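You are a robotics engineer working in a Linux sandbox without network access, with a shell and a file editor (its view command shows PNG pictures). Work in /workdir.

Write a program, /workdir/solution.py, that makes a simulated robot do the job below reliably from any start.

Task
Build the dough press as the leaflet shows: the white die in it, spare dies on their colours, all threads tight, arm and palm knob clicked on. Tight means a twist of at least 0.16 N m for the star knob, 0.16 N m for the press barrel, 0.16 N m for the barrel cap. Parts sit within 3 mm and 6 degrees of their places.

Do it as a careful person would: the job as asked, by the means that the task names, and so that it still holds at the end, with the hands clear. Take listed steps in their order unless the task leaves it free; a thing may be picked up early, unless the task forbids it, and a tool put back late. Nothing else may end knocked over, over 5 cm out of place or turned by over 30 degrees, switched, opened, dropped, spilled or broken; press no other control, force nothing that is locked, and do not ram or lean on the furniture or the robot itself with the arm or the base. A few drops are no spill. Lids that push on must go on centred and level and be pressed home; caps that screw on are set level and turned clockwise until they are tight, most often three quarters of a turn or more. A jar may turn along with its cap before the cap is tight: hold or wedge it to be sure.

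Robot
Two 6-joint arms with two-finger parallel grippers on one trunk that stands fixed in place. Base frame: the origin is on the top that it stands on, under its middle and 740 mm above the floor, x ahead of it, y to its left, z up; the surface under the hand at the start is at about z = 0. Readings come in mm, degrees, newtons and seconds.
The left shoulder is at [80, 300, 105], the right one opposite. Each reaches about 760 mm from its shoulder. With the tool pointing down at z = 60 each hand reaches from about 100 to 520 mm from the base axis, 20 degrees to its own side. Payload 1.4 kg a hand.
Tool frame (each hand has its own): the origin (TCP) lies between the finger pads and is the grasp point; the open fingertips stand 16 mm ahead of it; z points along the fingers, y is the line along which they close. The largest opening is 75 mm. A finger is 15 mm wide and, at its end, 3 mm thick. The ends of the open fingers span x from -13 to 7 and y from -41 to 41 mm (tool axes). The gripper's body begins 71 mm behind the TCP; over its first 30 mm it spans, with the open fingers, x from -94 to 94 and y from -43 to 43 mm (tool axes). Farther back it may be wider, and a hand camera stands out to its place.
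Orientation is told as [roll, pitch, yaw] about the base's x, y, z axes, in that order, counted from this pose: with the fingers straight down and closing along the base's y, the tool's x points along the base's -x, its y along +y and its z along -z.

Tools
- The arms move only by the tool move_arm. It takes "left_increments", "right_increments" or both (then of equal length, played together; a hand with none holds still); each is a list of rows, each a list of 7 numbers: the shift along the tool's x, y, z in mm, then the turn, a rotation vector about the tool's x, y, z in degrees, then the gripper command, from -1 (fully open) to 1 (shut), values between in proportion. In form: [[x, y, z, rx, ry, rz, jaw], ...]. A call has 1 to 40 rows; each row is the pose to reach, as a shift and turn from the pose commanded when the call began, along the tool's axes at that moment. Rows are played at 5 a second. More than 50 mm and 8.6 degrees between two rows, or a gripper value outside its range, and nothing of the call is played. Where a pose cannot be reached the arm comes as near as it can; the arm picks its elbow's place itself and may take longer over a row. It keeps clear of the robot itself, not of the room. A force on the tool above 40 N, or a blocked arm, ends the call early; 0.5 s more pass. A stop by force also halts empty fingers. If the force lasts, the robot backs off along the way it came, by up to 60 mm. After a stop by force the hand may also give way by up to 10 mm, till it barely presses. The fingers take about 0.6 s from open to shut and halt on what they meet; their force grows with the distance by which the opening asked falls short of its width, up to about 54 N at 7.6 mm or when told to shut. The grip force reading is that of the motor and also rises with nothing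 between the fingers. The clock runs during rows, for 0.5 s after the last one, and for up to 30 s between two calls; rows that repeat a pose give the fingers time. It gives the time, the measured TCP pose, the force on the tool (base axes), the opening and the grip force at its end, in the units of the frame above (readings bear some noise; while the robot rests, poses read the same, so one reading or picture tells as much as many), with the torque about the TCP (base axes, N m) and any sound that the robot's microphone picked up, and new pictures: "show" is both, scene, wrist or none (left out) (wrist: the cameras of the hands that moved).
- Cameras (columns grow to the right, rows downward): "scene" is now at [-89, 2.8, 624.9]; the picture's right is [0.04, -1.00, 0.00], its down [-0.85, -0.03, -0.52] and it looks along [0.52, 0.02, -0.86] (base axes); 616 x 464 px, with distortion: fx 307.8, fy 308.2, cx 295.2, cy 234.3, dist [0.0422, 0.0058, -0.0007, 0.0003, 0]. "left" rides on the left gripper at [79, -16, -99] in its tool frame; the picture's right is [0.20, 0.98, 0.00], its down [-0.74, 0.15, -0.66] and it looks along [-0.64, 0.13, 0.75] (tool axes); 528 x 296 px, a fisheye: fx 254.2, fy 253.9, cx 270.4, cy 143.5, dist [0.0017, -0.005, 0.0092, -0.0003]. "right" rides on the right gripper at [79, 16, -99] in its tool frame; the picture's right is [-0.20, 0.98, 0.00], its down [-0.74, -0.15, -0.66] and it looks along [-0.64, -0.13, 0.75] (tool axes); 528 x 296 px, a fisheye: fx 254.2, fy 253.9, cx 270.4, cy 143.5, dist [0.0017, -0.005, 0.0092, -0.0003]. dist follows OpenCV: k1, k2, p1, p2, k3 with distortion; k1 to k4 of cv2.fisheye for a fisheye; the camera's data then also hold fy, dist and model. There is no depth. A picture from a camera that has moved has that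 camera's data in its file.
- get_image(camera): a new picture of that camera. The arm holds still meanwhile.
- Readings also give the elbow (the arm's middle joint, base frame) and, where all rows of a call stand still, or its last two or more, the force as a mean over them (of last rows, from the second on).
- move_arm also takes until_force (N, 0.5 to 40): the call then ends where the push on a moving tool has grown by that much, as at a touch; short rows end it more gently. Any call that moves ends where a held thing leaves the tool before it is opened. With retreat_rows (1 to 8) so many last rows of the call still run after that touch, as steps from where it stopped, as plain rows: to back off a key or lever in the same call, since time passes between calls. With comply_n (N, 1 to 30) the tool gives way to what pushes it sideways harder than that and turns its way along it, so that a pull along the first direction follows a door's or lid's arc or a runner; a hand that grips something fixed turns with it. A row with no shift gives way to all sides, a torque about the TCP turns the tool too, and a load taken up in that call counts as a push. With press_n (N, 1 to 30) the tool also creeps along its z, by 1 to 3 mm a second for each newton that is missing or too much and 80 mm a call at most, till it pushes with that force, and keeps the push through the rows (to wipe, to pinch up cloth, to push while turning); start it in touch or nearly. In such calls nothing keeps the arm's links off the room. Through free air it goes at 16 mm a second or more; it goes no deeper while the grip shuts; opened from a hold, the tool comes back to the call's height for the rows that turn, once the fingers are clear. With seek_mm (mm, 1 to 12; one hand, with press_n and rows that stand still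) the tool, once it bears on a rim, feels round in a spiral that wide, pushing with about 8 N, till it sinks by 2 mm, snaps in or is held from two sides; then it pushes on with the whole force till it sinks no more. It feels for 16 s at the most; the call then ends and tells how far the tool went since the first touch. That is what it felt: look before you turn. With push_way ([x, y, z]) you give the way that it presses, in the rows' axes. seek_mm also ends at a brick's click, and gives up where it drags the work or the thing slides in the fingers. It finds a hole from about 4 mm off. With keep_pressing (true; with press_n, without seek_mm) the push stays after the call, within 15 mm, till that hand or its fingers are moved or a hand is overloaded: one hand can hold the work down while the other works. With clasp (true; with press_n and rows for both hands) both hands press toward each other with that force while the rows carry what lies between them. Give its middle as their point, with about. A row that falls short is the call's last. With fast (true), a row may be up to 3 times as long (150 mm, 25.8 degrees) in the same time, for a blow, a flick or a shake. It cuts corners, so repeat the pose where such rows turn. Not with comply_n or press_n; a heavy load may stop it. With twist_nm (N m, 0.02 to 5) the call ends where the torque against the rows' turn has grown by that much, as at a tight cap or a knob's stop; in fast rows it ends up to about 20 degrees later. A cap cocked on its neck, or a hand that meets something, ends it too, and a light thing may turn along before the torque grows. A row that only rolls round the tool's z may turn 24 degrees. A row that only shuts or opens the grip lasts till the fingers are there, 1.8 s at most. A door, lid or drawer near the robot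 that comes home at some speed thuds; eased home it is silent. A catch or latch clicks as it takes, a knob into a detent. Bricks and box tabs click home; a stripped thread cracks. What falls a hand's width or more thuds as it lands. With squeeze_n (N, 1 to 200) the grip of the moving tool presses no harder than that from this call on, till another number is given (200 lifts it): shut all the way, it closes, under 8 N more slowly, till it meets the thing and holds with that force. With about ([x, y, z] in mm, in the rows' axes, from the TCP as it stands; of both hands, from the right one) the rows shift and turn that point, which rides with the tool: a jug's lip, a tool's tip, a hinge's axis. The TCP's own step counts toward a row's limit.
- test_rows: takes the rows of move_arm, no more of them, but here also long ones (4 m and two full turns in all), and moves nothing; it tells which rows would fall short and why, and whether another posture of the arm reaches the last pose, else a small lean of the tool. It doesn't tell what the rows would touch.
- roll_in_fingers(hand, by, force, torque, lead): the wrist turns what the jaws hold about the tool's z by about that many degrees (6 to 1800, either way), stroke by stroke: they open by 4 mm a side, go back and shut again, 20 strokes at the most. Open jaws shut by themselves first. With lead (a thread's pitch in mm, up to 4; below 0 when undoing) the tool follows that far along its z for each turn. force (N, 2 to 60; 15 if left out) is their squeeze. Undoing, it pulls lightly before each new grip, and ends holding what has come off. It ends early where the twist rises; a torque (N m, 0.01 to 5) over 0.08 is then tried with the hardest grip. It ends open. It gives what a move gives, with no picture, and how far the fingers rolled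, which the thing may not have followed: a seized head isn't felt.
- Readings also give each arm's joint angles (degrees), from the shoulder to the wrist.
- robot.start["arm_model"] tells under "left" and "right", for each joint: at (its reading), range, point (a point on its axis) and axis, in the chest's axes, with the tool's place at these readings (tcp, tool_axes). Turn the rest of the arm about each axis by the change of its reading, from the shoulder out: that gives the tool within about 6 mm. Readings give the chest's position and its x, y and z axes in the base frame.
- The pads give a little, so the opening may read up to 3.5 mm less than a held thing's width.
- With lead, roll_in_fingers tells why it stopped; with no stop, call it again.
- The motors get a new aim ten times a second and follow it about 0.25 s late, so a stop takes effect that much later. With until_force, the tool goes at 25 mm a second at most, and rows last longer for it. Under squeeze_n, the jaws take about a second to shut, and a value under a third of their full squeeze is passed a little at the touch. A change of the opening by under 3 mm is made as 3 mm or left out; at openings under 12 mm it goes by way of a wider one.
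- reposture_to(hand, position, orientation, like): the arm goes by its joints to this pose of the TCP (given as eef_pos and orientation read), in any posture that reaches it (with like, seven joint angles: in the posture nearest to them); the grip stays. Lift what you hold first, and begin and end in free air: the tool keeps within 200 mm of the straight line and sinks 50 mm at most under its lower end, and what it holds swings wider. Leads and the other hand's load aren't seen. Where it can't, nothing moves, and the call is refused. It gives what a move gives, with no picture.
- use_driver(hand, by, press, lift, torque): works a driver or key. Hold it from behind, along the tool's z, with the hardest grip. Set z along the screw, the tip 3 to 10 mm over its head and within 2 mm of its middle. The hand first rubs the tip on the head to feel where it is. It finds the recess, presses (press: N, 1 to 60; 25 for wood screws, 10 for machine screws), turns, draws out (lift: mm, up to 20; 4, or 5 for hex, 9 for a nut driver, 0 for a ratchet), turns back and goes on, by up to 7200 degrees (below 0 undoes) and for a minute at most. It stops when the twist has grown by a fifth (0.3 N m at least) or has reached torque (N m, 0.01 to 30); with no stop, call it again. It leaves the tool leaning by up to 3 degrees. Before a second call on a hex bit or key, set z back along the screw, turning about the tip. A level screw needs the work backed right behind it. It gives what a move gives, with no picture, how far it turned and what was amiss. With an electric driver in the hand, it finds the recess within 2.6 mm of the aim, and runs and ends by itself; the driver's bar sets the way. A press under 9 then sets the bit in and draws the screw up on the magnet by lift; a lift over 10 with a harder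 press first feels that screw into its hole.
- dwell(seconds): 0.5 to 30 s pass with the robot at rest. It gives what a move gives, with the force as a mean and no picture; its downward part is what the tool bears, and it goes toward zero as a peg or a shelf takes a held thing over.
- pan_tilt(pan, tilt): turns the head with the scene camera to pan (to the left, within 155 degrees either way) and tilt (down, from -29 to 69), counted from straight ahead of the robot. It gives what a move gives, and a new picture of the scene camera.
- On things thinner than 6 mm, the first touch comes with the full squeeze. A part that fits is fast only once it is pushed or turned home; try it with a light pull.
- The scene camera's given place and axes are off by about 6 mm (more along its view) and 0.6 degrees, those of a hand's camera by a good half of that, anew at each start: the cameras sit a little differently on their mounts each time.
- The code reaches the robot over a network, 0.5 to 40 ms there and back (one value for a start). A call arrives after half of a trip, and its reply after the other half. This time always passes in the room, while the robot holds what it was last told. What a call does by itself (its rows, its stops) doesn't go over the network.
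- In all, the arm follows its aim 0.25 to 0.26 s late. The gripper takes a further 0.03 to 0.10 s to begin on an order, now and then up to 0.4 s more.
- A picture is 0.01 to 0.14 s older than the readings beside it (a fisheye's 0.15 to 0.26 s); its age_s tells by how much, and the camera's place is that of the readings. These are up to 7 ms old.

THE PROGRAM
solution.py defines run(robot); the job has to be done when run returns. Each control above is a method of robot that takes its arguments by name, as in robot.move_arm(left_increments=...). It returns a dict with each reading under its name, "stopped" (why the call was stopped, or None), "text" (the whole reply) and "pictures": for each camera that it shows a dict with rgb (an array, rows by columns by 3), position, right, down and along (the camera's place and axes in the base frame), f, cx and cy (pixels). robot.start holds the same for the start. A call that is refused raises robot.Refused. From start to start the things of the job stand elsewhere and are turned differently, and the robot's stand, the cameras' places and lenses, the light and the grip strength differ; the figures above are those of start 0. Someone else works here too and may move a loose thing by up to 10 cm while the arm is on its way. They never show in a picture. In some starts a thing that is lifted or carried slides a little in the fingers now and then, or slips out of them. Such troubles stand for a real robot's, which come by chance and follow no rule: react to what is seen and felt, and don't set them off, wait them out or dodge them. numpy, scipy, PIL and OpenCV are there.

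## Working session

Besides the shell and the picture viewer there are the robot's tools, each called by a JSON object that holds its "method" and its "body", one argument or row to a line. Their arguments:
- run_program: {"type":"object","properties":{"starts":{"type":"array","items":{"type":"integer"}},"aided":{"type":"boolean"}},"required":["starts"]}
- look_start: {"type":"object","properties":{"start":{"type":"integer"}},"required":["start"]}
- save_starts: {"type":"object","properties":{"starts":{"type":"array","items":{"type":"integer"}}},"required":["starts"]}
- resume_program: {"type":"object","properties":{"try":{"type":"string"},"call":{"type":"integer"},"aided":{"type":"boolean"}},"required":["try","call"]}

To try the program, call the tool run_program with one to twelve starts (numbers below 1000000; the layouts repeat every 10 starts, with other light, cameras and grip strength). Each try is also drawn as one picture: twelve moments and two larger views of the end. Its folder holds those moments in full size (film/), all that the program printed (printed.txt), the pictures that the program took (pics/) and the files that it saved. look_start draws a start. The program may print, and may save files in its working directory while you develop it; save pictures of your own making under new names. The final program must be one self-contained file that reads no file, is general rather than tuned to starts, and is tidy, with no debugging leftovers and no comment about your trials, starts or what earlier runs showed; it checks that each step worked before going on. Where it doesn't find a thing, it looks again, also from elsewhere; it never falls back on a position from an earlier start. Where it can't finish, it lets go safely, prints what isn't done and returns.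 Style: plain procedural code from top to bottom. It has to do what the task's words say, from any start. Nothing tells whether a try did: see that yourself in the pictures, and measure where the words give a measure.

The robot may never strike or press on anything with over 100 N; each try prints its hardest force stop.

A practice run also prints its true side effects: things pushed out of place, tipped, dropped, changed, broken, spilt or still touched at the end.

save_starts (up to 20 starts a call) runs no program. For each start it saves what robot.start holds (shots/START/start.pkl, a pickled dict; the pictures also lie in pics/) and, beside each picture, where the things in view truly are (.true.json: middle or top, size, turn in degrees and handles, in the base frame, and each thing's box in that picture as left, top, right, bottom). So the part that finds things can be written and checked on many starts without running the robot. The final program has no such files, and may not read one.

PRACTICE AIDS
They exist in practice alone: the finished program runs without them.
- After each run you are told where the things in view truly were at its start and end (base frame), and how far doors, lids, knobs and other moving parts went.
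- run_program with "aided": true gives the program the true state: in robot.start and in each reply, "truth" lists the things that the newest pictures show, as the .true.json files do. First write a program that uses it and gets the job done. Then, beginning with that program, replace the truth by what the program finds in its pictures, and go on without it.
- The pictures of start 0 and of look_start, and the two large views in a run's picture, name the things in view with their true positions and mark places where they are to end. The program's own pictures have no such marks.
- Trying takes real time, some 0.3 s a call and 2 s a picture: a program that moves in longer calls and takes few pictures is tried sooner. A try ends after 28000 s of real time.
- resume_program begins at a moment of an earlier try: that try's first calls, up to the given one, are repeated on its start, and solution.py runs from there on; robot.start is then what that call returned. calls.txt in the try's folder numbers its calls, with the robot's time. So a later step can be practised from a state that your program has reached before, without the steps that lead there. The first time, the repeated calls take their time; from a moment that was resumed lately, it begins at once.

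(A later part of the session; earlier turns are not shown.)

```bash
cd /workdir; cat src/45_look.py src/47_find.py
```

```text
# ---------------------------------------------------------------- looking

def arm_shade(hand, count):
    """The first so many balls that cover an arm."""
    centres, radii = arm_balls(hand, posture(hand), 0)
    return centres[:count], radii[:count]


def take_in(camera, picture):
    if camera in SIDE:
        fade_wobble(camera)
    else:
        JOB['things']['head']['pose'] = given_pose(picture)
    centres, radii = map(np.concatenate, zip(*(arm_shade(hand, LINKS if hand == camera else BULK) for hand in SIDE)))
    return {**prepare(picture), 'camera': camera + ' camera', 'arms': (apply(inv(where(camera + ' camera')), centres), radii)}


def look(camera):
    return take_in(camera, act('get_image', camera=camera)['pictures'][camera])


def match(name, picture, leeway):
    """Fits a thing's shape to a picture near where it is believed to be."""
    T, _, cov = relative(name, picture['camera'])
    others = covers(where(picture['camera']), [name], -0.3 if loose(name) else 8)
    return fit(picture, form_of(name), T, 2 * cov + leeway + spread(0.7, 0.5), others)


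def spot(name, picture, leeways=(0,), least=0.5):
    """Corrects the belief by a picture, allowing in turn for these movements of the thing.

    Tells whether the thing is seen there; None if it is out of sight.
    """
    for leeway in leeways:
        found = match(name, picture, leeway)
        if not found or found['amount'] < 15:
            return None
        if found['match'] < least or found['strain'] > 20:
            least = np.clip(found['match'] + 0.12, least, least + 0.12)
        elif found['strain'] < 10 or leeway is leeways[-1]:
            doubt(name, leeway)
            learn_fit(name, picture['camera'], found)
            return True
    return False


def agreement(name, picture):
    """How well a picture shows a thing just where it is believed to be."""
    T = relative(name, picture['camera'])[0]
    found = refine(picture, SHAPES[name], T, T, spread(0.15, 0.15), covers(where(picture['camera']), [name], 8))
    return found['match'] if found and found['amount'] >= 15 else 0.5


def follow(name, pictures):
    """Corrects the belief about a part and tells whether it is seen.

    It is taken to have slid, a little or far, only if the pictures that show it agree clearly better with that.
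    """
    slide, outcomes = SLID, []
    if holder_of(name):
        carry = adjoint(inv(JOB['things'][name]['pose']) @ shift(z=8))
        slide = carry @ spread((3, 0.3, 3), (2, 5, 2)) @ carry.T
    before = {key: JOB[key] for key in ('cov', 'things', *SIDE)}
    for size, price in ((0, 0), (1, 0.13), (2.2, 0.35)):
        if not outcomes or max(outcome[0] for outcome in outcomes) < 0.85 * len(pictures) - price:
            JOB.update(copy.deepcopy(before))
            doubt(name, size ** 2 * slide)
            seen = [spot(name, picture) for picture in pictures]
            pictures = [picture for picture, sight in zip(pictures, seen) if size or sight is not None]
            merit = sum(agreement(name, picture) for picture in pictures) - price - 0.15 * size * (False in seen)
            outcomes.append((merit, any(seen), {key: JOB[key] for key in before}))
    _, seen, belief = max(outcomes, key=lambda outcome: outcome[0])
    JOB.update(belief)
    return seen


def watch(hand, point, subjects, beside=None, near=190, others=None):
    """Brings a hand's camera to where it sees a point between its fingers: from above, or across another camera's view.

    It leaves room for these postures of the other arm, and tells whether it found such a place. The white die is seen
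    from a little above, as it does not stand out against the walls.
    """
    turns, slants, rolls, ranges = (a.ravel() for a in np.meshgrid(
        np.arange(0, 360, 12), (25, 40, 55, 70, 84), (-120, -80, -40, 0, 40, 80, 120), near * np.array([1, 1.25, 1.6, 2.1])))
    mount = JOB['things'][hand + ' camera']['pose']
    poses = (shift(*point) @ turn('z', turns) @ turn('y', -slants) @ DOWN @ turn('z', rolls) @ shift(z=-ranges)
             @ turn('x', 7 * SIDE[hand]) @ turn('y', 28) @ shift(*-mount[:3, 3]))
    q = joints_for(hand, poses)
    able = slack(hand, q) > 3
    if not able.any():
        return False
    q, eyes, ranges = q[able], poses[able] @ mount, ranges[able]
    sights, gaps = unit(point - eyes[:, :3, 3]), room(hand, q, 75, others=others)
    wanted = 36 + 6 * np.sqrt(np.diag(JOB['cov'])[JOB[hand]['rows']][:6].max())
    costs = ranges / 50 + (q[:, 0] / 90) ** 4 + (q[:, 5] / 90) ** 2 + (np.maximum(wanted - gaps, 0) / 8) ** 2 + whim(len(q)) / 2
    marks = point + ring(24, 0)[::6, :3]
    costs += 12 * shaded(eyes[:, None, :3, 3], marks, *arm_shade(other_hand(hand), None)).mean(1)
    if beside:
        costs += 5 * (sights @ unit(point - where(beside)[:3, 3])) ** 2
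        costs += 25 * (sights[:, 2] + 0.42) ** 2 if 'white die' in subjects else 2 * sights[:, 2] ** 2
    else:
        costs += 8 * (1 + sights[:, 2]) ** 2
    best = [i for i in np.argsort(costs) if gaps[i] > 20][:25]
    if not best:
        return False
    hidden = [1 - unhidden(apply(inv(eye), marks), covers(eye, [*subjects, *SIDE], 12)).mean() for eye in eyes[best]]
    JOB[hand]['opening'] = 75.0
    travel(hand, q[best[np.argmin(costs[best] + 12 * np.array(hidden))]], 3)
    return True


# ---------------------------------------------------------------- finding things
# A tint is log(red / green), log(blue / green) and log(brightness), less those of the table's wood.

def dots(r, z, x=0.0, y=0.0, count=8):
    a = np.arange(count) * 2 * np.pi / count
    return np.c_[x + r * np.cos(a), y + r * np.sin(a), np.full(count, z)]


TINTS = {'red': ((0.68, 0.18, -0.38), (0.14, 0.13, 0.4)), 'yellow': ((0.07, -0.83, -0.35), (0.1, 0.26, 0.5)),
         'green': ((-0.76, -0.19, -0.45), (0.15, 0.12, 0.4)), 'blue': ((-0.58, 0.78, -0.38), (0.14, 0.13, 0.4)),
         'white': ((-0.17, 0.28, 0.28), (0.06, 0.08, 0.3)), 'orange': ((0.44, -0.44, -0.35), (0.11, 0.18, 0.4)),
         'piston': ((-0.15, 0.24, 0.22), (0.06, 0.08, 0.4)), 'rod': ((-0.17, 0.29, 0.15), (0.07, 0.1, 0.5)),
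         'steel': ((-0.18, 0.29, -0.25), (0.07, 0.09, 0.4)), 'black': ((-0.16, 0.29, -0.85), (0.08, 0.12, 0.3)),
         'brass': ((0.15, -0.95, -0.55), (0.15, 0.3, 0.7)), 'neck': ((0.02, -0.25, -0.4), (0.1, 0.3, 0.45)),
         'wood': ((0.03, 0.0, -0.15), (0.07, 0.09, 0.4)), 'pale wood': ((-0.03, 0.03, 0.15), (0.05, 0.07, 0.35)),
         'dark wood': ((0.085, 0.02, -0.36), (0.035, 0.07, 0.22)), 'napkin': ((-0.36, 0.06, -0.5), (0.11, 0.11, 0.65))}
PATCHES = {**{name: {name[:-4]: np.r_[dots(18, 12), dots(8, 12, count=4)]} for name in [*POCKETS, 'white die']},
           'stand': {'white': np.array([(x, y, 16) for x in (-122, -80, -20, 70, 122) for y in (-5, 62)]),
                     **{name[:-4]: dots(8, 12, x, POCKET_ROW, 3) for name, x in POCKETS.items()}},
           'leaflet': {'white': np.array([(134 * f - 96, y, 265 * f) for f in (0.03, 0.3, 0.6, 0.9) for y in (-203, -60, 100, 203)])},
           **dict.fromkeys(['left board', 'right board'], {'dark wood': outline(corners(112, 112), 8, gap=40)[:, :3]}),
           'cleaning pin': {'orange': line((0, 0, 26), (0, 0, 60), gap=5)[:, :3]},
           'drip cup': {'steel': np.r_[dots(16, 33), dots(6, 33, count=3)]},
           'press arm': {'white': np.array([(x, y, 11) for x in (-11, 20, 34, 48) for y in (-5, 5)]), 'neck': dots(24, 19, 90)},
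           'star knob': {'black': dots(11, 19)},
           'barrel': {'brass': np.r_[dots(22, 6, count=6), dots(20, 43, count=5), dots(20, 78, count=6)]},
           'plunger': {'piston': dots(16, 6), 'rod': line((0, 0, 25), (0, 0, 110), gap=10)[:, :3]},
           'barrel cap': {'brass': np.r_[dots(25, 14), dots(14, 16, count=4)]},
           'palm knob': {'pale wood': np.r_[dots(13, 30), dots(4, 33, count=3)]}}
RESTS = {'cleaning pin': (0, 90), 'star knob': (0, 90), 'barrel': (0, 93), 'plunger': (0, 100), 'palm knob': (0, 65, 90)}
FIXTURES = ('stand', 'leaflet', 'left board', 'right board')
ON_THE_LEFT = ('left board', *POCKETS, 'white die', 'cleaning pin', 'drip cup')
TABLE = np.array([[-70.0, -540.0], [660.0, 730.0]])
NOWHERE = shift(-5000)


def lost(name):
    return where(name)[0, 3] < -2000


def support(x, y):
    """The height of the surface at a place, and how far the nearest edge of a board or of the stand's plate is."""
    stand, *boards = ((abs(apply(inv(where(name)), np.stack([x, y, 0 * x], -1))[..., :2]) - half).max(-1)
                      for name, half in (('stand', (134, 74)), ('left board', 125), ('right board', 125)))
    return np.where(stand < 0, PLATE_TOP, 8.0 * (np.min(boards, 0) < 0)), abs(np.array([stand, *boards])).min(0)


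def ground(picture, but=()):
    """For every third pixel, the point of the table behind it, and whether no arm or known thing but these is in the way."""
    eye = where(picture['camera'])
    if 'rays' not in picture:
        pixels = np.stack(np.meshgrid(*(np.arange(1.0, n, 3) for n in picture['level'].shape[::-1])), -1)
        lens = np.array([[picture['f'], 0, picture['cx']], [0, picture['fy'], picture['cy']], [0, 0, 1]])
        model = cv2.fisheye if picture['model'] == 'fisheye' else cv2
        rays = model.undistortPoints(pixels.reshape(-1, 1, 2), lens, np.array(picture['dist'], float))[:, 0]
        picture['rays'] = np.c_[rays, np.ones(len(rays))], in_frame(picture, pixels)
    rays, usable = picture['rays']
    points = rays * ((eye[2, 3] - 9) / np.maximum(-rays @ eye[2, :3], 1e-3))[:, None]
    placed = apply(eye, points)
    free = usable.ravel() & (abs(placed[:, :2] - TABLE.mean(0)) < (TABLE[1] - TABLE[0]) / 2 + 300).all(1)
    free[free] = ~shaded(np.zeros(3), points[free], *picture['arms'])
    free[free] = unhidden(points[free], covers(eye, but))
    return placed.reshape(*usable.shape, 3), free.reshape(usable.shape)


def tints_of(picture, but=()):
    """Each pixel's tint, and whether it may show a thing that is not yet known."""
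    points, free = ground(picture, but)
    logs = np.log(picture['smooth'] + 6) @ np.array([[1, -1, 0], [0, -1, 1], [1 / 3] * 3], np.float32).T
    bare = free & (abs(points[..., :2] - (300, 50)) < (260, 500)).all(-1)
    if bare.sum() > 1500 and not but:
        on_board = support(*points[bare][:, :2].T)[0][:, None] > 0
        JOB['wood'][picture['camera']] = np.median(logs[1::3, 1::3][bare] - on_board * TINTS['dark wood'][0], 0)
    free = cv2.resize(free.astype(np.float32), None, fx=3, fy=3)
    return logs - JOB['wood'].get(picture['camera'], (0.26, -0.43, 4.67)), np.pad(free, (0, 2))[:logs.shape[0], :logs.shape[1]]


def likeness(tints, colour):
    """How like a colour each pixel is, and how unlike the table."""
    own, table = (1 / (1 + (((tints - TINTS[c][0]) / TINTS[c][1]) ** 2).sum(-1) ** 2 / 16) for c in (colour, 'wood'))
    return own if 'wood' in colour else own * own / (own + table)


def colour_merit(name, picture, maps, free, poses):
    """How well the thing's colours are seen where these poses put them, and how much of the first is seen around.

    The plunger's rod shows its colour only when it lies; upright it mirrors the table.
    """
    def share(values, points):
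        at = np.round(project(picture, points)).astype(int)
        u, v = np.clip(at[..., 0], 0, free.shape[1] - 1), np.clip(at[..., 1], 0, free.shape[0] - 1)
        weights = free[v, u] * (points[..., 2] > 0)
        return (values[v, u] * weights).sum(-1) / np.maximum(weights.sum(-1), 0.6 * weights.shape[-1])

    T, form, patches = inv(where(picture['camera'])) @ poses, SHAPES[name], PATCHES[name]
    shares = [share(maps[colour], apply(T, points)) for colour, points in patches.items()]
    inner = np.mean(shares, 0)
    if name == 'plunger':
        inner = np.where(lean(poses) < 45, 0.8 * shares[0], inner)
        halo = apply(T, np.r_[dots(34, 6), list(itertools.product([0], (-16, 16), (40, 60, 80, 100)))])
    elif name in FIXTURES:
        halo = apply(T, (form['edges'][::len(form['edges']) // 20, :3] - form['middle']) * 1.12 + form['middle'])
    else:
        halo = apply(T, next(iter(patches.values())).mean(0)[None]) + dots(min(form['size'], 50) + 8, 0, count=12)
    return inner, share(maps[next(iter(patches))], halo) * (name != 'stand')


def fallen(name):
    """Whether a part has slipped or gone missing; it may then lie on its side, or on the stand's plate."""
    return name in JOB['fallen']


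def mark(pose, name):
    """A thing's place and lean, as one point."""
    return np.r_[apply(pose, SHAPES[name]['middle'][None])[0, :2], lean(pose) / 2]


def resting_poses(name, lying):
    """The ways in which a thing may stand, and perhaps lie, its middle over the origin."""
    form, poses = SHAPES[name], []
    for tilt in RESTS.get(name, (0,)) if lying else (0,):
        T = turn('y', tilt) @ shift(*-form['middle'])
        T = shift(z=-apply(T, form['edges'][:, :3])[:, 2].min()) @ T if tilt else shift(*-form['middle'][:2])
        headings = (np.arange(-135, -44, 7.5) if name == 'stand' else np.arange(-16, 17, 8) if name in FIXTURES
                    else np.arange(0, 360, 15) if tilt or name == 'press arm' else [0])
        poses += list(turn('z', np.array(headings)) @ T)
    return np.array(poses)


def leaning_poses(name, pose):
    """A guessed pose, and those in which the part would lean if an edge is under it."""
    centre, rim = apply(pose, SHAPES[name]['middle'][None])[0], dots(min(SHAPES[name]['size'], 26), 0, count=24)
    downhill = -support(*(centre + rim)[:, :2].T)[0] @ rim
    if name in (*FIXTURES, 'cleaning pin') or lean(pose) or norm(downhill) < 1:
        return [pose]
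    axes = shift(*centre) @ turn('z', angle(downhill[1], downhill[0]))
    return axes @ turn('y', np.arange(0, 700 / SHAPES[name]['size'], 14)) @ inv(axes) @ pose


def about_middle(name, pose, cov):
    """Turns an uncertainty along the base's axes at a thing's middle into one of its pose."""
    carry = adjoint(inv(pose) @ shift(*apply(pose, SHAPES[name]['middle'][None])[0]))
    return carry @ cov @ carry.T


def resting_doubt(name, pose):
    """How far from a guessed pose a thing may lie; at a board's edge it may lean."""
    if name in FIXTURES:
        return about_middle(name, pose, spread((9, 9, 0.3), (0.15, 0.15, 3)))
    leaning = support(*apply(pose, SHAPES[name]['middle'][None])[0, :2])[1] < SHAPES[name]['size']
    return about_middle(name, pose, LEVEL + leaning * spread((0, 0, 3), (9, 9, 0)) + (name == 'star knob') * spread(0, (0, 0, 17)))


def come_to_rest(name, pose, eye):
    """Slides a seen pose along the line of sight till the thing rests, flat or leaning on a board's edge; gives its doubt too."""
    form = SHAPES[name]
    centre = apply(pose, form['middle'][None])[0]
    way, tilt = angle(pose[1, 2], pose[0, 2]), lean(pose)
    rest = min(RESTS.get(name, (0,)), key=lambda rest: abs(rest - tilt))
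    level = turn('z', way) @ turn('y', rest - tilt) @ turn('z', -way) @ shift(*-centre) @ pose
    ways, tilts = np.meshgrid(np.arange(0, 360, 10), np.arange(0, 33, 1.5))
    tries = turn('z', ways) @ turn('y', tilts) @ turn('z', -ways) @ level
    points = apply(tries, form['edges'][::2, :3]) - (0, 0, form['edges'][:, 2].min())
    for _ in range(3):
        heights = (support(points[..., 0] + centre[0], points[..., 1] + centre[1])[0] - points[..., 2]).max(-1) + 0.01 * tilts
        heights[np.cumsum(heights > heights[0, 0] + 0.3, 0) > 0] = np.inf
        centre = centre + (centre - eye) * (heights.min() - centre[2]) / (centre - eye)[2]
    best = np.unravel_index(heights.argmin(), heights.shape)
    slant = min(7, 250 / form['size']) if support(*centre[:2])[1] < 9 else 3 if tilts[best] else 1
    carry = adjoint(inv(tries[best]))
    return shift(*centre) @ tries[best], carry @ spread((50, 50, 0.5 + slant / 4), (slant, slant, 18)) @ carry.T


def clearance(points, but=()):
    """How far points are from the robot's feet and the known things that stand on the table or the boards."""
    gaps = distance(TRUNK['solids'], points)
    for name in known_things():
        if name not in (*but, *FLAT):
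            gaps = np.minimum(gaps, distance(SHAPES[name]['solids'], apply(inv(where(name)), points)))
    return gaps


def middle_of(name):
    return apply(where(name), SHAPES[name]['middle'][None])[0]


def expected(name):
    """Where a lost thing is looked for first: where it last was, or else on its side of the stand."""
    if name in JOB['last'] or name == 'stand':
        return JOB['last'].get(name, TABLE.mean(0))
    return middle_of('stand')[:2] + ((280, 0) if name == 'leaflet' else (20, 290 if name in ON_THE_LEFT else -290))


def lose(name):
    if not lost(name):
        JOB['last'][name] = middle_of(name)[:2]
    believe(name, NOWHERE, spread(0, 0))


def dismiss(name):
    """Gives up a sighting that may have been false."""
    JOB['not at'].setdefault(name, []).append(mark(where(name), name))
    believe(name, NOWHERE, spread(0, 0))


def sightings(name, picture, tints, free):
    """Fits of a lost thing at the places where its colours are, each with its merit."""
    form, eye, under = SHAPES[name], where(picture['camera']), ['stand'] * fallen(name)
    rests = resting_poses(name, name == 'barrel' or fallen(name))
    maps = {colour: likeness(tints, colour) for colour in PATCHES[name]}
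    if name == 'palm knob':
        grey = picture['channels'][..., 0] + 6
        around = cv2.medianBlur(np.minimum(grey, 255).astype(np.uint8), 31 if picture['camera'] == 'scene camera' else 81)
        maps['pale wood'] *= np.clip((grey / around - 1.02) / 0.1, 0, 1)
    low, high = expected(name) + [[-170], [170]] if name in FIXTURES else TABLE
    gap = 10 if name in FIXTURES else 5
    x, y = (a.ravel() for a in np.mgrid[low[0]:high[0]:gap, low[1]:high[1]:gap])
    places = shift(x, y, support(x, y)[0] * (name not in FIXTURES))
    if name not in FIXTURES:
        glow = cv2.dilate(cv2.blur(next(iter(maps.values())) * free, (3, 3)), np.ones((21, 21)))
        patch = apply(rests, next(iter(PATCHES[name].values()))).mean(1)
        at = project(picture, apply(inv(eye), places[:, None, :3, 3] + patch[::2]))
        at = np.clip(at, 0, np.array(free.shape[::-1]) - 1).astype(int)
        places = places[(glow[at[..., 1], at[..., 0]].max(1) > 0.25) & (clearance(places[:, :3, 3] + (0, 0, 4), under) > 8)]
    if not len(places):
        return []
    merits = np.array([np.subtract(*colour_merit(name, picture, maps, free, places @ rest)) for rest in rests])
    least, found = max(0.12, 0.4 * merits.max()), []
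    for _ in range(3 if name in FIXTURES else 10 if fallen(name) else 6):
        if merits.max() < least:
            break
        around = norm((places - places[merits.max(0).argmax()])[:, :2, 3], axis=1) < max(25, 0.45 * form['size'])
        here, merits = merits * around, merits * ~around
        likely = np.flatnonzero(here.max(1) >= here.max() * (0.75 if lean(rests[-1]) else 1))
        for i, guess in [(i, guess) for k, i in zip(likely, here[likely].argmax(1)) for guess in leaning_poses(name, places[i] @ rests[k])]:
            believe(name, guess, resting_doubt(name, guess))
            seen = match(name, picture, 0)
            if seen:
                inner, outer = colour_merit(name, picture, maps, free, eye @ seen['pose'])
                whole = unhidden(apply(seen['pose'], edge_points(form, seen['pose'])), [(form, seen['pose'], -0.15)]) @ form['edges'][:, 7]
                place = places[i, :3, 3] + (0, 0, 4)
                merit = (seen['match'] * np.sqrt(max(inner - 0.7 * outer, 0)) * (seen['amount'] / whole) ** 0.3
                         / (1 + (norm(place[:2] - expected(name)) / 520) ** 4) * (0.8 if place[2] > PLATE_TOP else 1)
                         * 0.7 ** sum(norm(mark(guess, name) - other) < 20 for other in JOB['not at'].get(name, [])))
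                found.append({**seen, 'name': name, 'guess': guess, 'place': place, 'merit': merit, 'under': under})
    believe(name, NOWHERE, spread(0, 0))
    return found


def scan(picture, names):
    """Looks for those of the things that are lost all over a picture; the best sightings take their places first."""
    names = [name for name in names if lost(name)]
    tinted = {down: tints_of(picture, ['stand'] * down) for down in set(map(fallen, names))}
    found = [seen for name in names for seen in sightings(name, picture, *tinted[fallen(name)])]
    for seen in sorted((seen for seen in found if seen['merit'] > 0.44), key=lambda seen: -seen['merit']):
        name, eye = seen['name'], where(picture['camera'])
        gaps = clearance(np.r_[[seen['place']], apply(eye @ seen['pose'], SHAPES[name]['edges'][::4, :3])], seen['under'])
        if lost(name) and (name in FIXTURES or gaps[0] > 12 and gaps.min() > -7):
            if name in FIXTURES or name == 'cleaning pin' and not lean(seen['guess']):
                believe(name, seen['guess'], resting_doubt(name, seen['guess']) + spread((50, 50, 0), (0, 0, 10)))
            else:
                believe(name, *come_to_rest(name, eye @ seen['pose'], eye[:3, 3]))
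                doubt(name, spread(1, 8) * (norm(seen['pose'][:3, 3]) < 350))
            learn_fit(name, picture['camera'], seen, 1 if name in FIXTURES else 2)
    if lost('holder') and not lost('cleaning pin'):
        believe('holder', shift(*middle_of('cleaning pin')[:2]), spread(0, 0))


def chart_walls(picture):
    """Notes where the table ends at the walls."""
    tints, (points, free) = tints_of(picture)[0], ground(picture)
    wood = np.maximum(likeness(tints, 'wood'), likeness(tints, 'dark wood'))[1::3, 1::3]
    for k, middle in enumerate((-280, 340)):
        strip = free & (abs(points[..., 1 - k] - middle) < 110) & (points[..., k] > 420)
        order = np.argsort(points[strip][:, k])
        if len(order) > 40:
            JOB['walls'][k] = points[strip][order[np.cumsum(wood[strip][order] - 0.5).argmax()], k]


def chart_napkin(picture):
    """Adds what a picture shows of the checked napkin to the places that it is known to cover."""
    tints, unknown = tints_of(picture)
    x, y = np.mgrid[TABLE[0, 0]:JOB['walls'][0]:4, TABLE[0, 1]:JOB['walls'][1]:4]
    places = np.stack([x, y, 0 * x + 6], -1)
    at = project(picture, apply(inv(where(picture['camera'])), places)).astype(np.float32)
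    cloth = cv2.remap(cv2.blur(likeness(tints, 'napkin') * unknown, (3, 3)), at, None, cv2.INTER_LINEAR) > 0.5
    cloth |= napkin_gap(places) < 2.5
    cloth = cv2.morphologyEx(cloth.astype(np.uint8), cv2.MORPH_OPEN, np.ones((3, 3)))
    cloth = cv2.morphologyEx(cloth, cv2.MORPH_CLOSE, cv2.getStructuringElement(cv2.MORPH_ELLIPSE, (11, 11)))
    labels = cv2.connectedComponents(cloth)[1]
    areas = np.bincount(labels.ravel(), cloth.ravel())
    if areas.max() > 150:
        JOB['napkin'] = places[labels == areas.argmax(), :2]


def napkin_share(name, picture):
    """How much of a part's top has the napkin's colour."""
    points = apply(relative(name, picture['camera'])[0], np.vstack([dots(r, 2 * SHAPES[name]['middle'][2], count=r) for r in (6, 12, 18)]))
    cloth = likeness(tints_of(picture)[0], 'napkin').astype(np.float32)
    return (cv2.remap(cloth, project(picture, points)[None].astype(np.float32), None, cv2.INTER_LINEAR) > 0.6).mean()


def napkin_gap(points):
    return cKDTree(JOB['napkin']).query(points[..., :2])[0]
```

```bash
cd /workdir; cat src/60_plan.py; cat src/30_vision.py
```

```text
# ---------------------------------------------------------------- choosing grips
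# A grip is the tool's pose in the part's frame. Round parts may be taken from any side and set down in any turn.

def grips(heights, depth, tilts, width, headings=(0,), x=0.0, seating=0.0):
    """Grips whose pads meet the part at these heights, so far ahead of the TCP, with the tool tilted about its closing line."""
    return [{'pose': shift(x, 0, height) @ turn('z', heading) @ turn('y', -tilt) @ DOWN @ shift(z=-depth), 'depth': depth,
             'width': width, 'cost': (tilt / 25) ** 2, 'seating': seating}
            for height, tilt, heading in itertools.product(heights, tilts, headings)]


BARRED = 1000.0
ARM_RING = 90.0
MILD = (-40, -30, -20, -10, 0, 10, 20, 30, 40)
STEEP = MILD + (-75, -62, -50, 50, 62, 75)
ACROSS_AXIS = (-88, -75, -68, -62, -55, 55, 62, 68, 75, 88)
FROM_BELOW = (-135, -120, -105, 105, 120, 135)
GRIPS = {**dict.fromkeys([*POCKETS, 'white die'], grips([9], 12.5, MILD, 46) + grips([10], 11.5, MILD, 46, seating=2)),
         'cleaning pin': grips([48], 5, STEEP, 13) + grips([48], 13, ACROSS_AXIS, 13, seating=2)
         + grips([40], 13, FROM_BELOW, 13, seating=BARRED),
         'drip cup': grips([22], 5, STEEP, 52),
         'press arm': grips([8], 11.5, MILD, 31.6, (0, 180))
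         + grips([8], 11.5, MILD[::2], 66, np.add.outer((0, 180), (-50, -25, 0, 25, 50)).ravel(), ARM_RING, BARRED),
         'star knob': grips([14], 9.5, STEEP, 36),
         'barrel': grips([45, 60], 2, STEEP + (88,), 53) + grips([35], 2, FROM_BELOW, 53, seating=BARRED),
         'plunger': grips([88], 4, STEEP, 9.8) + grips([68], 4, (-10, -5, 0, 5, 10), 9.8, seating=BARRED)
         + grips([88], 11, ACROSS_AXIS, 9.8, seating=2) + grips([5], 6, FROM_BELOW, 46, seating=BARRED),
         'barrel cap': grips([10, 12], 10, STEEP, 60), 'palm knob': grips([23.5], 8, STEEP, 40)}

# Each part: what it goes on, its place there, the rims on its way (their height above that place, and how far the part
# must sink past them to count as in), and how it is made fast.
STEPS = {**{name: ('stand', shift(x, POCKET_ROW, POCKET_FLOOR), [(4, 1.3)], 'laid') for name, x in POCKETS.items()},
         'cleaning pin': ('stand', shift(*PIN_BLOCK, 17.5), [(20.5, 2.5)], 'laid'),
         'drip cup': ('stand', shift(*PRESS_AXIS, POCKET_FLOOR), [(4, 1.8)], 'laid'),
         'press arm': ('stand', shift(*POST, 95), [(25, 2.5), (10.3, 2.5)], 'clicked'),
         'star knob': ('stand', shift(*POST, 107), [(13, 2)], 'screwed'),
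         'white die': ('press arm', shift(ARM_RING, 0, 14.8), [(4.9, 1.5)], 'laid'),
         'barrel': ('press arm', shift(ARM_RING, 0, 12.4), [(14.4, 2.5), (7.3, 0.8)], 'screwed'),
         'plunger': ('barrel', shift(z=14.4), [(70.6, 2.5)], 'laid'),
         'barrel cap': ('barrel', shift(z=73), [(45, 2.5), (12, 2)], 'screwed'),
         'palm knob': ('plunger', shift(z=101), [(14, 2)], 'clicked')}


def column(name, key):
    return np.array([grip[key] for grip in GRIPS[name]])


def turns_of(name, step):
    """The turns about its axis that make no difference to a part."""
    return np.zeros(1) if name == 'press arm' else np.arange(0, 360.0, step)


def hover(name):
    """The height over its seat at which a part is clear of all rims; the cap's hole lies deep in its skirt."""
    return STEPS[name][2][0][0] + (26 if name == 'barrel cap' else 14)


def wide(name):
    return min(75, column(name, 'width').max() + 20)


def backed_off(name, grip):
    """The grip drawn back along the fingers till their tips are clear of the part; the plunger's rod may stay between them."""
    points = apply(inv(grip), SHAPES[name]['edges'][::5, :3])
    ahead = np.where(abs(points[..., 0] + 10) < 45, points[..., 2], np.inf).min(-1)
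    return grip @ shift(z=np.maximum(ahead - TIP - 16, -40 if name == 'plunger' else -np.inf))


def whim(shape):
    """Random costs that grow with each failed try, so that the next one is made differently."""
    return np.random.default_rng(JOB['tries']).uniform(0, 3 * JOB['tries'], shape)


def strain_of(hand, poses, opening, *skip):
    """What it costs to pass through tool poses, the first of them at the work; rows are choices.

    A hand that holds its part already may go a little nearer to the limits.
    """
    q = joints_for(hand, poses)
    spare, leeway = slack(hand, q).min(-1), 4 if load_of(hand) else 2
    costs = np.full(spare.shape, BARRED)
    able = spare > -leeway
    if able.any():
        q, spare = q[able], spare[able]
        gap = room(hand, q, opening, skip=skip, finger_worth=5, others=[PARKED]).min(-1)
        costs[able] = (BARRED * (gap < 4 - 3 * leeway) + (np.maximum(22 - gap, 0) / 7) ** 2
                       + (np.maximum(10 - spare, 0) / 5) ** 2 + 6 * np.maximum(-spare, 0)
                       + (q[:, 0, 5] / 90) ** 2 + ((q[:, 0, 4] - 90) / 45) ** 2 + (np.maximum(60 - q[:, 0, 2], 0) / 25) ** 2)
    return costs


def handling_costs(hand, name, pose, grip, rise, sunk=0.0):
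    """The cost of taking or leaving a part at these poses with these grips."""
    at = shift(z=sunk) @ pose @ grip
    away = shift(z=sunk) @ pose @ backed_off(name, grip)
    return strain_of(hand, np.stack([at, (at + away) / 2, away, shift(z=rise) @ at], -3), wide(name), name)


def cloth_risk(name, tool):
    """How much nearer than 16 mm the napkin is to the fingertips or to what lies between them."""
    tips = np.array([(x, y * wide(name) / 2, TIP) for x in (-6, 6) for y in (-1, -0.7, 0, 0.7, 1)])
    return np.maximum(16 - napkin_gap(apply(tool, tips)).min(-1), 0)


def taking_costs(hand, name, pose):
    """For each grip and each side of the part."""
    grip = turn('z', turns_of(name, 15)) @ column(name, 'pose')[:, None]
    return handling_costs(hand, name, pose, grip, 30) + column(name, 'cost')[:, None] + cloth_risk(name, pose @ grip)


def seat_of(name):
    parent, seat = STEPS[name][:2]
    return where(parent) @ seat


def seating_costs(hand, name, grip):
    """For each of these grips and each turn of the part on its seat.

    An arm is less steady when it reaches far, and a thread needs room to be turned clockwise.
    """
    fastening = STEPS[name][3]
    seats = seat_of(name) @ turn('z', turns_of(name, 10))
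    costs = handling_costs(hand, name, seats, grip[:, None], hover(name), 2.5 if fastening == 'laid' else 0.5)
    costs += (max(norm(seats[0, :2, 3] - (60, 300 * SIDE[hand])) - 400, 0) / 30) ** 2
    if fastening == 'screwed':
        turning = strain_of(hand, (seats @ grip[:, None])[:, :, None], wide(name), name)
        stroke = np.cumprod([np.roll(turning, k, 1) < 12 for k in range(1, 10)], 0).sum(0)
        costs = costs + 0.5 * (9 - stroke) + BARRED * (stroke < 4)
    return costs


def free_places(name, lying=False):
    """Level places where a part can stand or lie for a while, the roomiest first."""
    x, y = np.mgrid[40:570:6.0, -350:510:6.0]
    height, edge = support(x, y)
    points = np.stack([x, y, height + 6], -1)
    gaps = np.min([clearance(points, [name]), distance(TRUNK['solids'], points) - 30, napkin_gap(points) - 20,
                   norm(points - middle_of('holder'), axis=-1) - 22, np.where(edge < 7, 0, FAR)], 0)
    middles = np.mgrid[15:len(x) - 15:2, 15:len(x.T) - 15:2].reshape(2, -1)
    places, rests = [], resting_poses(name, lying)[::2]
    for rest in rests[(lean(rests) > 80) == lying]:
        footprint = apply(rest, edge_points(SHAPES[name], shift(100, 0, -3000) @ rest))[:, :2]
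        least = gaps[tuple(middles[:, :, None] + np.unique(np.round(footprint / 6).astype(int), axis=0).T[:, None])].min(1)
        merit = np.where(least > 16, least - 0.05 * abs(y[tuple(middles)] - where('stand')[1, 3] + 100), -BARRED)
        for _ in range(4 if lying else 14):
            if merit.max() > -BARRED:
                i, j = middles[:, merit.argmax()]
                merit[norm(middles.T - (i, j), axis=1) < 9] = -BARRED
                places.append(shift(x[i, j], y[i, j], height[i, j]) @ rest)
    return places


def body_cost(hand, name, grip):
    """What it costs if the robot would stop short of a grip, or of places 4 or 9 mm beside it, to keep clear of itself."""
    park(other_hand(hand))
    arm, at = JOB[hand], where(name) @ grip
    beside = shift(*np.r_[dots(4, 0, count=4), dots(9, 0, count=4)].T) @ at
    q = joints_for(hand, np.array([where(name) @ backed_off(name, grip), at, shift(z=30) @ at, *beside]))
    q = q - bend_terms(hand, q[1], 0) @ arm['bends']
    poses = forward(hand, np.r_[np.linspace(arm['command'], PARKED, 10)[:-1], np.linspace(PARKED, q[0], 14)[:-1], q])
    rows = np.c_[untwist(inv(poses[0]) @ poses[1:]), np.full(len(poses) - 1, 1 - wide(name) / 37.5)]
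    barred = re.search(r"row (\d+): the arm would meet the robot's body", act('test_rows', **{hand + '_increments': rows.tolist()})['text'])
    return (12, 40, BARRED)[min(2, (len(rows) - int(barred[1])) // 4)] if barred else 0


def plan(name):
    """The hand and grip with which to take a part, and the place to set it down if it has to be taken anew (else None)."""
    pose, sides = where(name), turns_of(name, 15)
    taking = {hand: taking_costs(hand, name, pose) + whim((len(GRIPS[name]), 1)) + whim(len(sides)) for hand in SIDE}
    seating = {hand: seating_costs(hand, name, column(name, 'pose')).min(1) + column(name, 'cost') + column(name, 'seating')
               for hand in SIDE}
    choices = [(taking[hand] + seating[hand][:, None], hand, None) for hand in SIDE]
    for lying, fair in [(False, 10)] * (name != 'cleaning pin') + [(True, BARRED)]:
        for place in free_places(name, lying) if min(costs.min() for costs, _, _ in choices) > fair else []:
            there = {hand: taking_costs(hand, name, place).min(1) for hand in SIDE}
            onward = min((there[hand] + seating[hand]).min() for hand in SIDE)
            detour = 8 + 0.005 * norm((place - pose)[:2, 3])
            choices += [(taking[hand] + there[hand][:, None] + onward + detour, hand, place) for hand in SIDE]
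    tested = set()
    while len(tested) < 60:
        costs, hand, place = min(choices, key=lambda choice: choice[0].min())
        if costs.min() >= BARRED:
            break
        style, side = np.unravel_index(costs.argmin(), costs.shape)
        grip = {**GRIPS[name][style], 'pose': turn('z', sides[side]) @ GRIPS[name][style]['pose']}
        extra = 0 if (hand, style, side) in tested else body_cost(hand, name, grip['pose'])
        if not extra:
            return hand, grip, place
        tested.add((hand, style, side))
        for costs, other, _ in choices:
            costs[style, side] += extra * (other == hand)
    JOB['fallen'].add(name)
    dismiss(name)
    raise RuntimeError('found no grip for the %s' % name)


# ---------------------------------------------------------------- matching shapes with pictures
# Here a pose T is that of a shape in the camera's frame, and its uncertainty that of a twist in the shape's own frame.

def project(picture, points):
    k = picture['dist']
    if picture['model'] == 'fisheye':
        r = np.maximum(np.hypot(points[..., 0], points[..., 1]), 1e-9)
        a = np.arctan2(r, points[..., 2])
        scale = a * (1 + a ** 2 * (k[0] + a ** 2 * (k[1] + a ** 2 * (k[2] + a ** 2 * k[3])))) / r
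        x, y = points[..., 0] * scale, points[..., 1] * scale
    else:
        depth = np.maximum(points[..., 2], 1e-3)
        x, y = points[..., 0] / depth, points[..., 1] / depth
        r = np.minimum(x * x + y * y, 9.0)
        scale = 1 + r * (k[0] + r * (k[1] + r * k[4]))
        x, y = x * scale + 2 * k[2] * x * y + k[3] * (r + 2 * x * x), y * scale + 2 * k[3] * x * y + k[2] * (r + 2 * y * y)
    return np.stack([picture['f'] * x + picture['cx'], picture['fy'] * y + picture['cy']], -1)


def in_frame(picture, pixels):
    height, width = picture['rgb'].shape[:2]
    inside = ((pixels > 4) & (pixels < (width - 5, height - 5))).all(-1)
    if picture['model'] == 'fisheye':
        inside &= norm(pixels - (picture['cx'], picture['cy']), axis=-1) < 1.03 * picture['f']
    return inside


def edge_points(form, T):
    """The shape's edge points, those on roundings moved to the outline as the camera sees it."""
    points, ways, radius = form['edges'][:, :3], form['edges'][:, 3:6], form['edges'][:, 6:7]
    sight = inv(T)[:3, 3] - points
    sight -= ways * (sight * ways).sum(1, keepdims=True)
    c = np.clip(radius / (norm(sight, axis=1, keepdims=True) + 1e-9), -1, 1)
    return points + radius * (unit(sight) * c + np.cross(ways, unit(sight)) * np.sqrt(1 - c * c))


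def unhidden(points, others):
    """Which points (in the camera's frame) none of the other shapes hides."""
    free = np.ones(len(points), bool)
    for form, T, grown in others:
        middle = apply(T, form['middle'][None])[0]
        near = np.flatnonzero(free & (norm(np.cross(unit(points), middle), axis=1) < form['size'] + grown))
        if len(near):
            free[near] = ~blocked(form['solids'], apply(inv(T), points[near]), inv(T)[:3, 3], grown)
    return free


def shaded(eye, points, centres, radii):
    """Which points the balls hide from the eye."""
    way, off = (points - eye)[..., None, :], centres - eye[..., None, :]
    along = np.clip((off * way).sum(-1) / (way * way).sum(-1), 0, 1)
    return (norm(along[..., None] * way - off, axis=-1) < radii).any(-1)


def visible(picture, form, T, others):
    points = apply(T, edge_points(form, T))
    index = np.flatnonzero(in_frame(picture, project(picture, points)) & (points[:, 2] > 10))
    index = index[~shaded(np.zeros(3), points[index], *picture['arms'])]
    return index[unhidden(points[index], [(form, T, -0.15)] * form['hides itself'] + others)]


def edge_normals(picture, form, T, index):
    points = edge_points(form, T)[index]
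    pixels = project(picture, apply(T, points))
    way = unit(project(picture, apply(T, points + 0.2 * form['edges'][index, 3:6])) - pixels)
    return points, pixels, np.c_[-way[:, 1], way[:, 0]]


def prepare(picture):
    """Adds to a picture its brightness and colour channels and the strength of its edges in eight directions."""
    smooth = cv2.GaussianBlur(picture['rgb'].astype(np.float32), (0, 0), 0.6)
    channels = smooth @ np.array([[0.33, 0.34, 0.33], [1, -1, 0], [0.5, 0.5, -1]], np.float32).T
    level = cv2.GaussianBlur(channels[..., 0], (0, 0), 2.5) + 25
    gx, gy = (cv2.Sobel(channels, -1, k, 1 - k, scale=1 / 8) / level[..., None] for k in (1, 0))
    even, odd = (gx * gx - gy * gy).sum(-1), 2 * (gx * gy).sum(-1)
    power = np.hypot(even, odd) + 1e-9
    ridges = [power / (power + FAINT ** 2) * (0.5 + 0.5 * (even * np.cos(a) + odd * np.sin(a)) / power) ** 4
              for a in np.arange(8, dtype=np.float32) * np.pi / 4]
    return {**picture, 'smooth': smooth, 'channels': channels, 'level': level, 'ridges': {0: np.array(ridges)}}


def ridge_maps(picture, width):
    if width not in picture['ridges']:
        disc = cv2.getStructuringElement(cv2.MORPH_ELLIPSE, (int(width) | 1,) * 2)
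        maps = np.array([cv2.GaussianBlur(cv2.dilate(m, disc), (0, 0), 0.7 * width) for m in picture['ridges'][0]])
        picture['ridges'][width] = maps - 0.6 * maps.mean(0)
    return picture['ridges'][width]


def search(picture, form, T, cov, others, count):
    """The poses around T whose edges fall best on the picture's, by random search from coarse to fine."""
    index = visible(picture, form, T, others)
    if len(index) < 12:
        return []
    index = index[::max(1, len(index) // 90)]
    points, pixels, normals = edge_normals(picture, form, T, index)
    facing = np.round(angle(normals[:, 1], normals[:, 0]) / 22.5).astype(int) % 8
    weights = form['edges'][index, 7] / form['edges'][index, 7].sum()
    root = np.linalg.cholesky(cov + 1e-8 * np.eye(6))
    random = np.random.default_rng(0)

    def seen_at(draws):
        return project(picture, apply(T @ twist(draws @ root.T), points))

    def merit(draws, width):
        at = np.clip(np.round(seen_at(draws)), 0, np.array(picture['level'].shape[::-1]) - 1).astype(int)
        return ridge_maps(picture, width)[facing, at[..., 1], at[..., 0]] @ weights - 0.002 * (draws ** 2).sum(1)

    draws = random.normal(size=(count, 6))
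    wander = np.sqrt(((seen_at(draws[:40]) - pixels) ** 2).sum(-1).mean()) + 1e-6
    widths = [w for w in (6, 4, 2.5, 1.5, 1) if w <= max(1.5, wander / 2.5)]
    draws = draws[np.argsort(-merit(draws, widths[0]))[:12]]
    for width in widths:
        for _ in range(3):
            steps = random.normal(size=(len(draws), 20, 6)) * random.uniform(0.3, 1.3, (len(draws), 20, 1))
            steps[:, 0] = 0
            tries = draws[:, None] + steps * min(0.7, 1.3 * width / wander)
            merits = merit(tries.reshape(-1, 6), width).reshape(len(draws), -1)
            draws = tries[np.arange(len(draws)), merits.argmax(1)]
        draws = draws[np.argsort(-merits.max(1))[:max(3, len(draws) * 2 // 3)]]
    return list(T @ twist(draws[:2] @ root.T))


FAINT = 0.04
ACROSS = np.arange(-6, 6.01, 0.5)


def nearest_edges(picture, pixels, normals, reach):
    """For each pixel, how far along its normal the picture has an edge, and how clear that is."""
    profiles = 0
    for k in (-1, 0, 1):
        at = (pixels + k * normals[:, ::-1] * (1, -1))[:, None] + normals[:, None] * ACROSS[:, None]
        profiles += cv2.remap(picture['channels'], at.astype(np.float32), None, cv2.INTER_CUBIC, borderMode=cv2.BORDER_REPLICATE)
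    level = cv2.remap(picture['level'], pixels[:, None].astype(np.float32), None, cv2.INTER_LINEAR, borderMode=cv2.BORDER_REPLICATE)
    slope = norm(profiles[:, 2:] - profiles[:, :-2], axis=-1) / (3 * level)
    before, here, after = slope[:, :-2], slope[:, 1:-1], slope[:, 2:]
    peak = (here >= before) & (here > after)
    offset = ACROSS[2:-2] + 0.25 * peak * (before - after) / np.minimum(before - 2 * here + after, -1e-6)
    clear = peak * here ** 2 / (here ** 2 + FAINT ** 2)
    best = np.arange(len(pixels)), (clear * np.sqrt(here) * np.exp(-0.5 * (offset / reach) ** 2)).argmax(1)
    return offset[best], clear[best]


def refine(picture, form, T, expected, cov, others):
    """Draws the shape's edges on to the picture's; gives the pose, how well it matches and what it tells."""
    prior = inv(cov + 1e-8 * np.eye(6))
    for k, reach in enumerate((2.5, 2.0, 1.5, 1.2, 1.0, 0.8, 0.8)):
        if k in (0, 3):
            index = visible(picture, form, T, others)
            if len(index) < 12:
                return None
        points, pixels, normals = edge_normals(picture, form, T, index)
        offset, clear = nearest_edges(picture, pixels, normals, reach)
        slopes = np.stack([((project(picture, apply(T, points + 0.01 * e)) - pixels) * normals).sum(1) * 100 for e in np.eye(3)], 1)
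        slopes = np.c_[slopes, np.radians(np.cross(points, slopes))]
        weights = form['edges'][index, 7]
        trusted = slopes.T * (weights * clear / (1 + (offset / (0.7 * reach)) ** 2) ** 2 / 0.5)
        information, pull = trusted @ slopes, trusted @ offset
        away = untwist(inv(expected) @ T)
        step = np.linalg.solve(information + prior, pull - prior @ away)
        T = T @ twist(step)
    hits = clear * np.exp(-0.5 * (offset / 0.8) ** 2)
    return {'pose': T, 'information': information, 'pull': pull - information @ step, 'match': hits @ weights / weights.sum(),
            'amount': weights.sum(), 'strain': away @ prior @ away, 'pixels': pixels, 'hits': hits}


def fit(picture, form, T, cov, others, count=800):
    fits = [refine(picture, form, start, T, cov, others) for start in search(picture, form, T, cov, others, count) + [T]]
    return max(filter(None, fits), key=lambda f: f['match'] * f['amount'] ** 0.3 * (1 - 0.004 * f['strain']), default=None)
```

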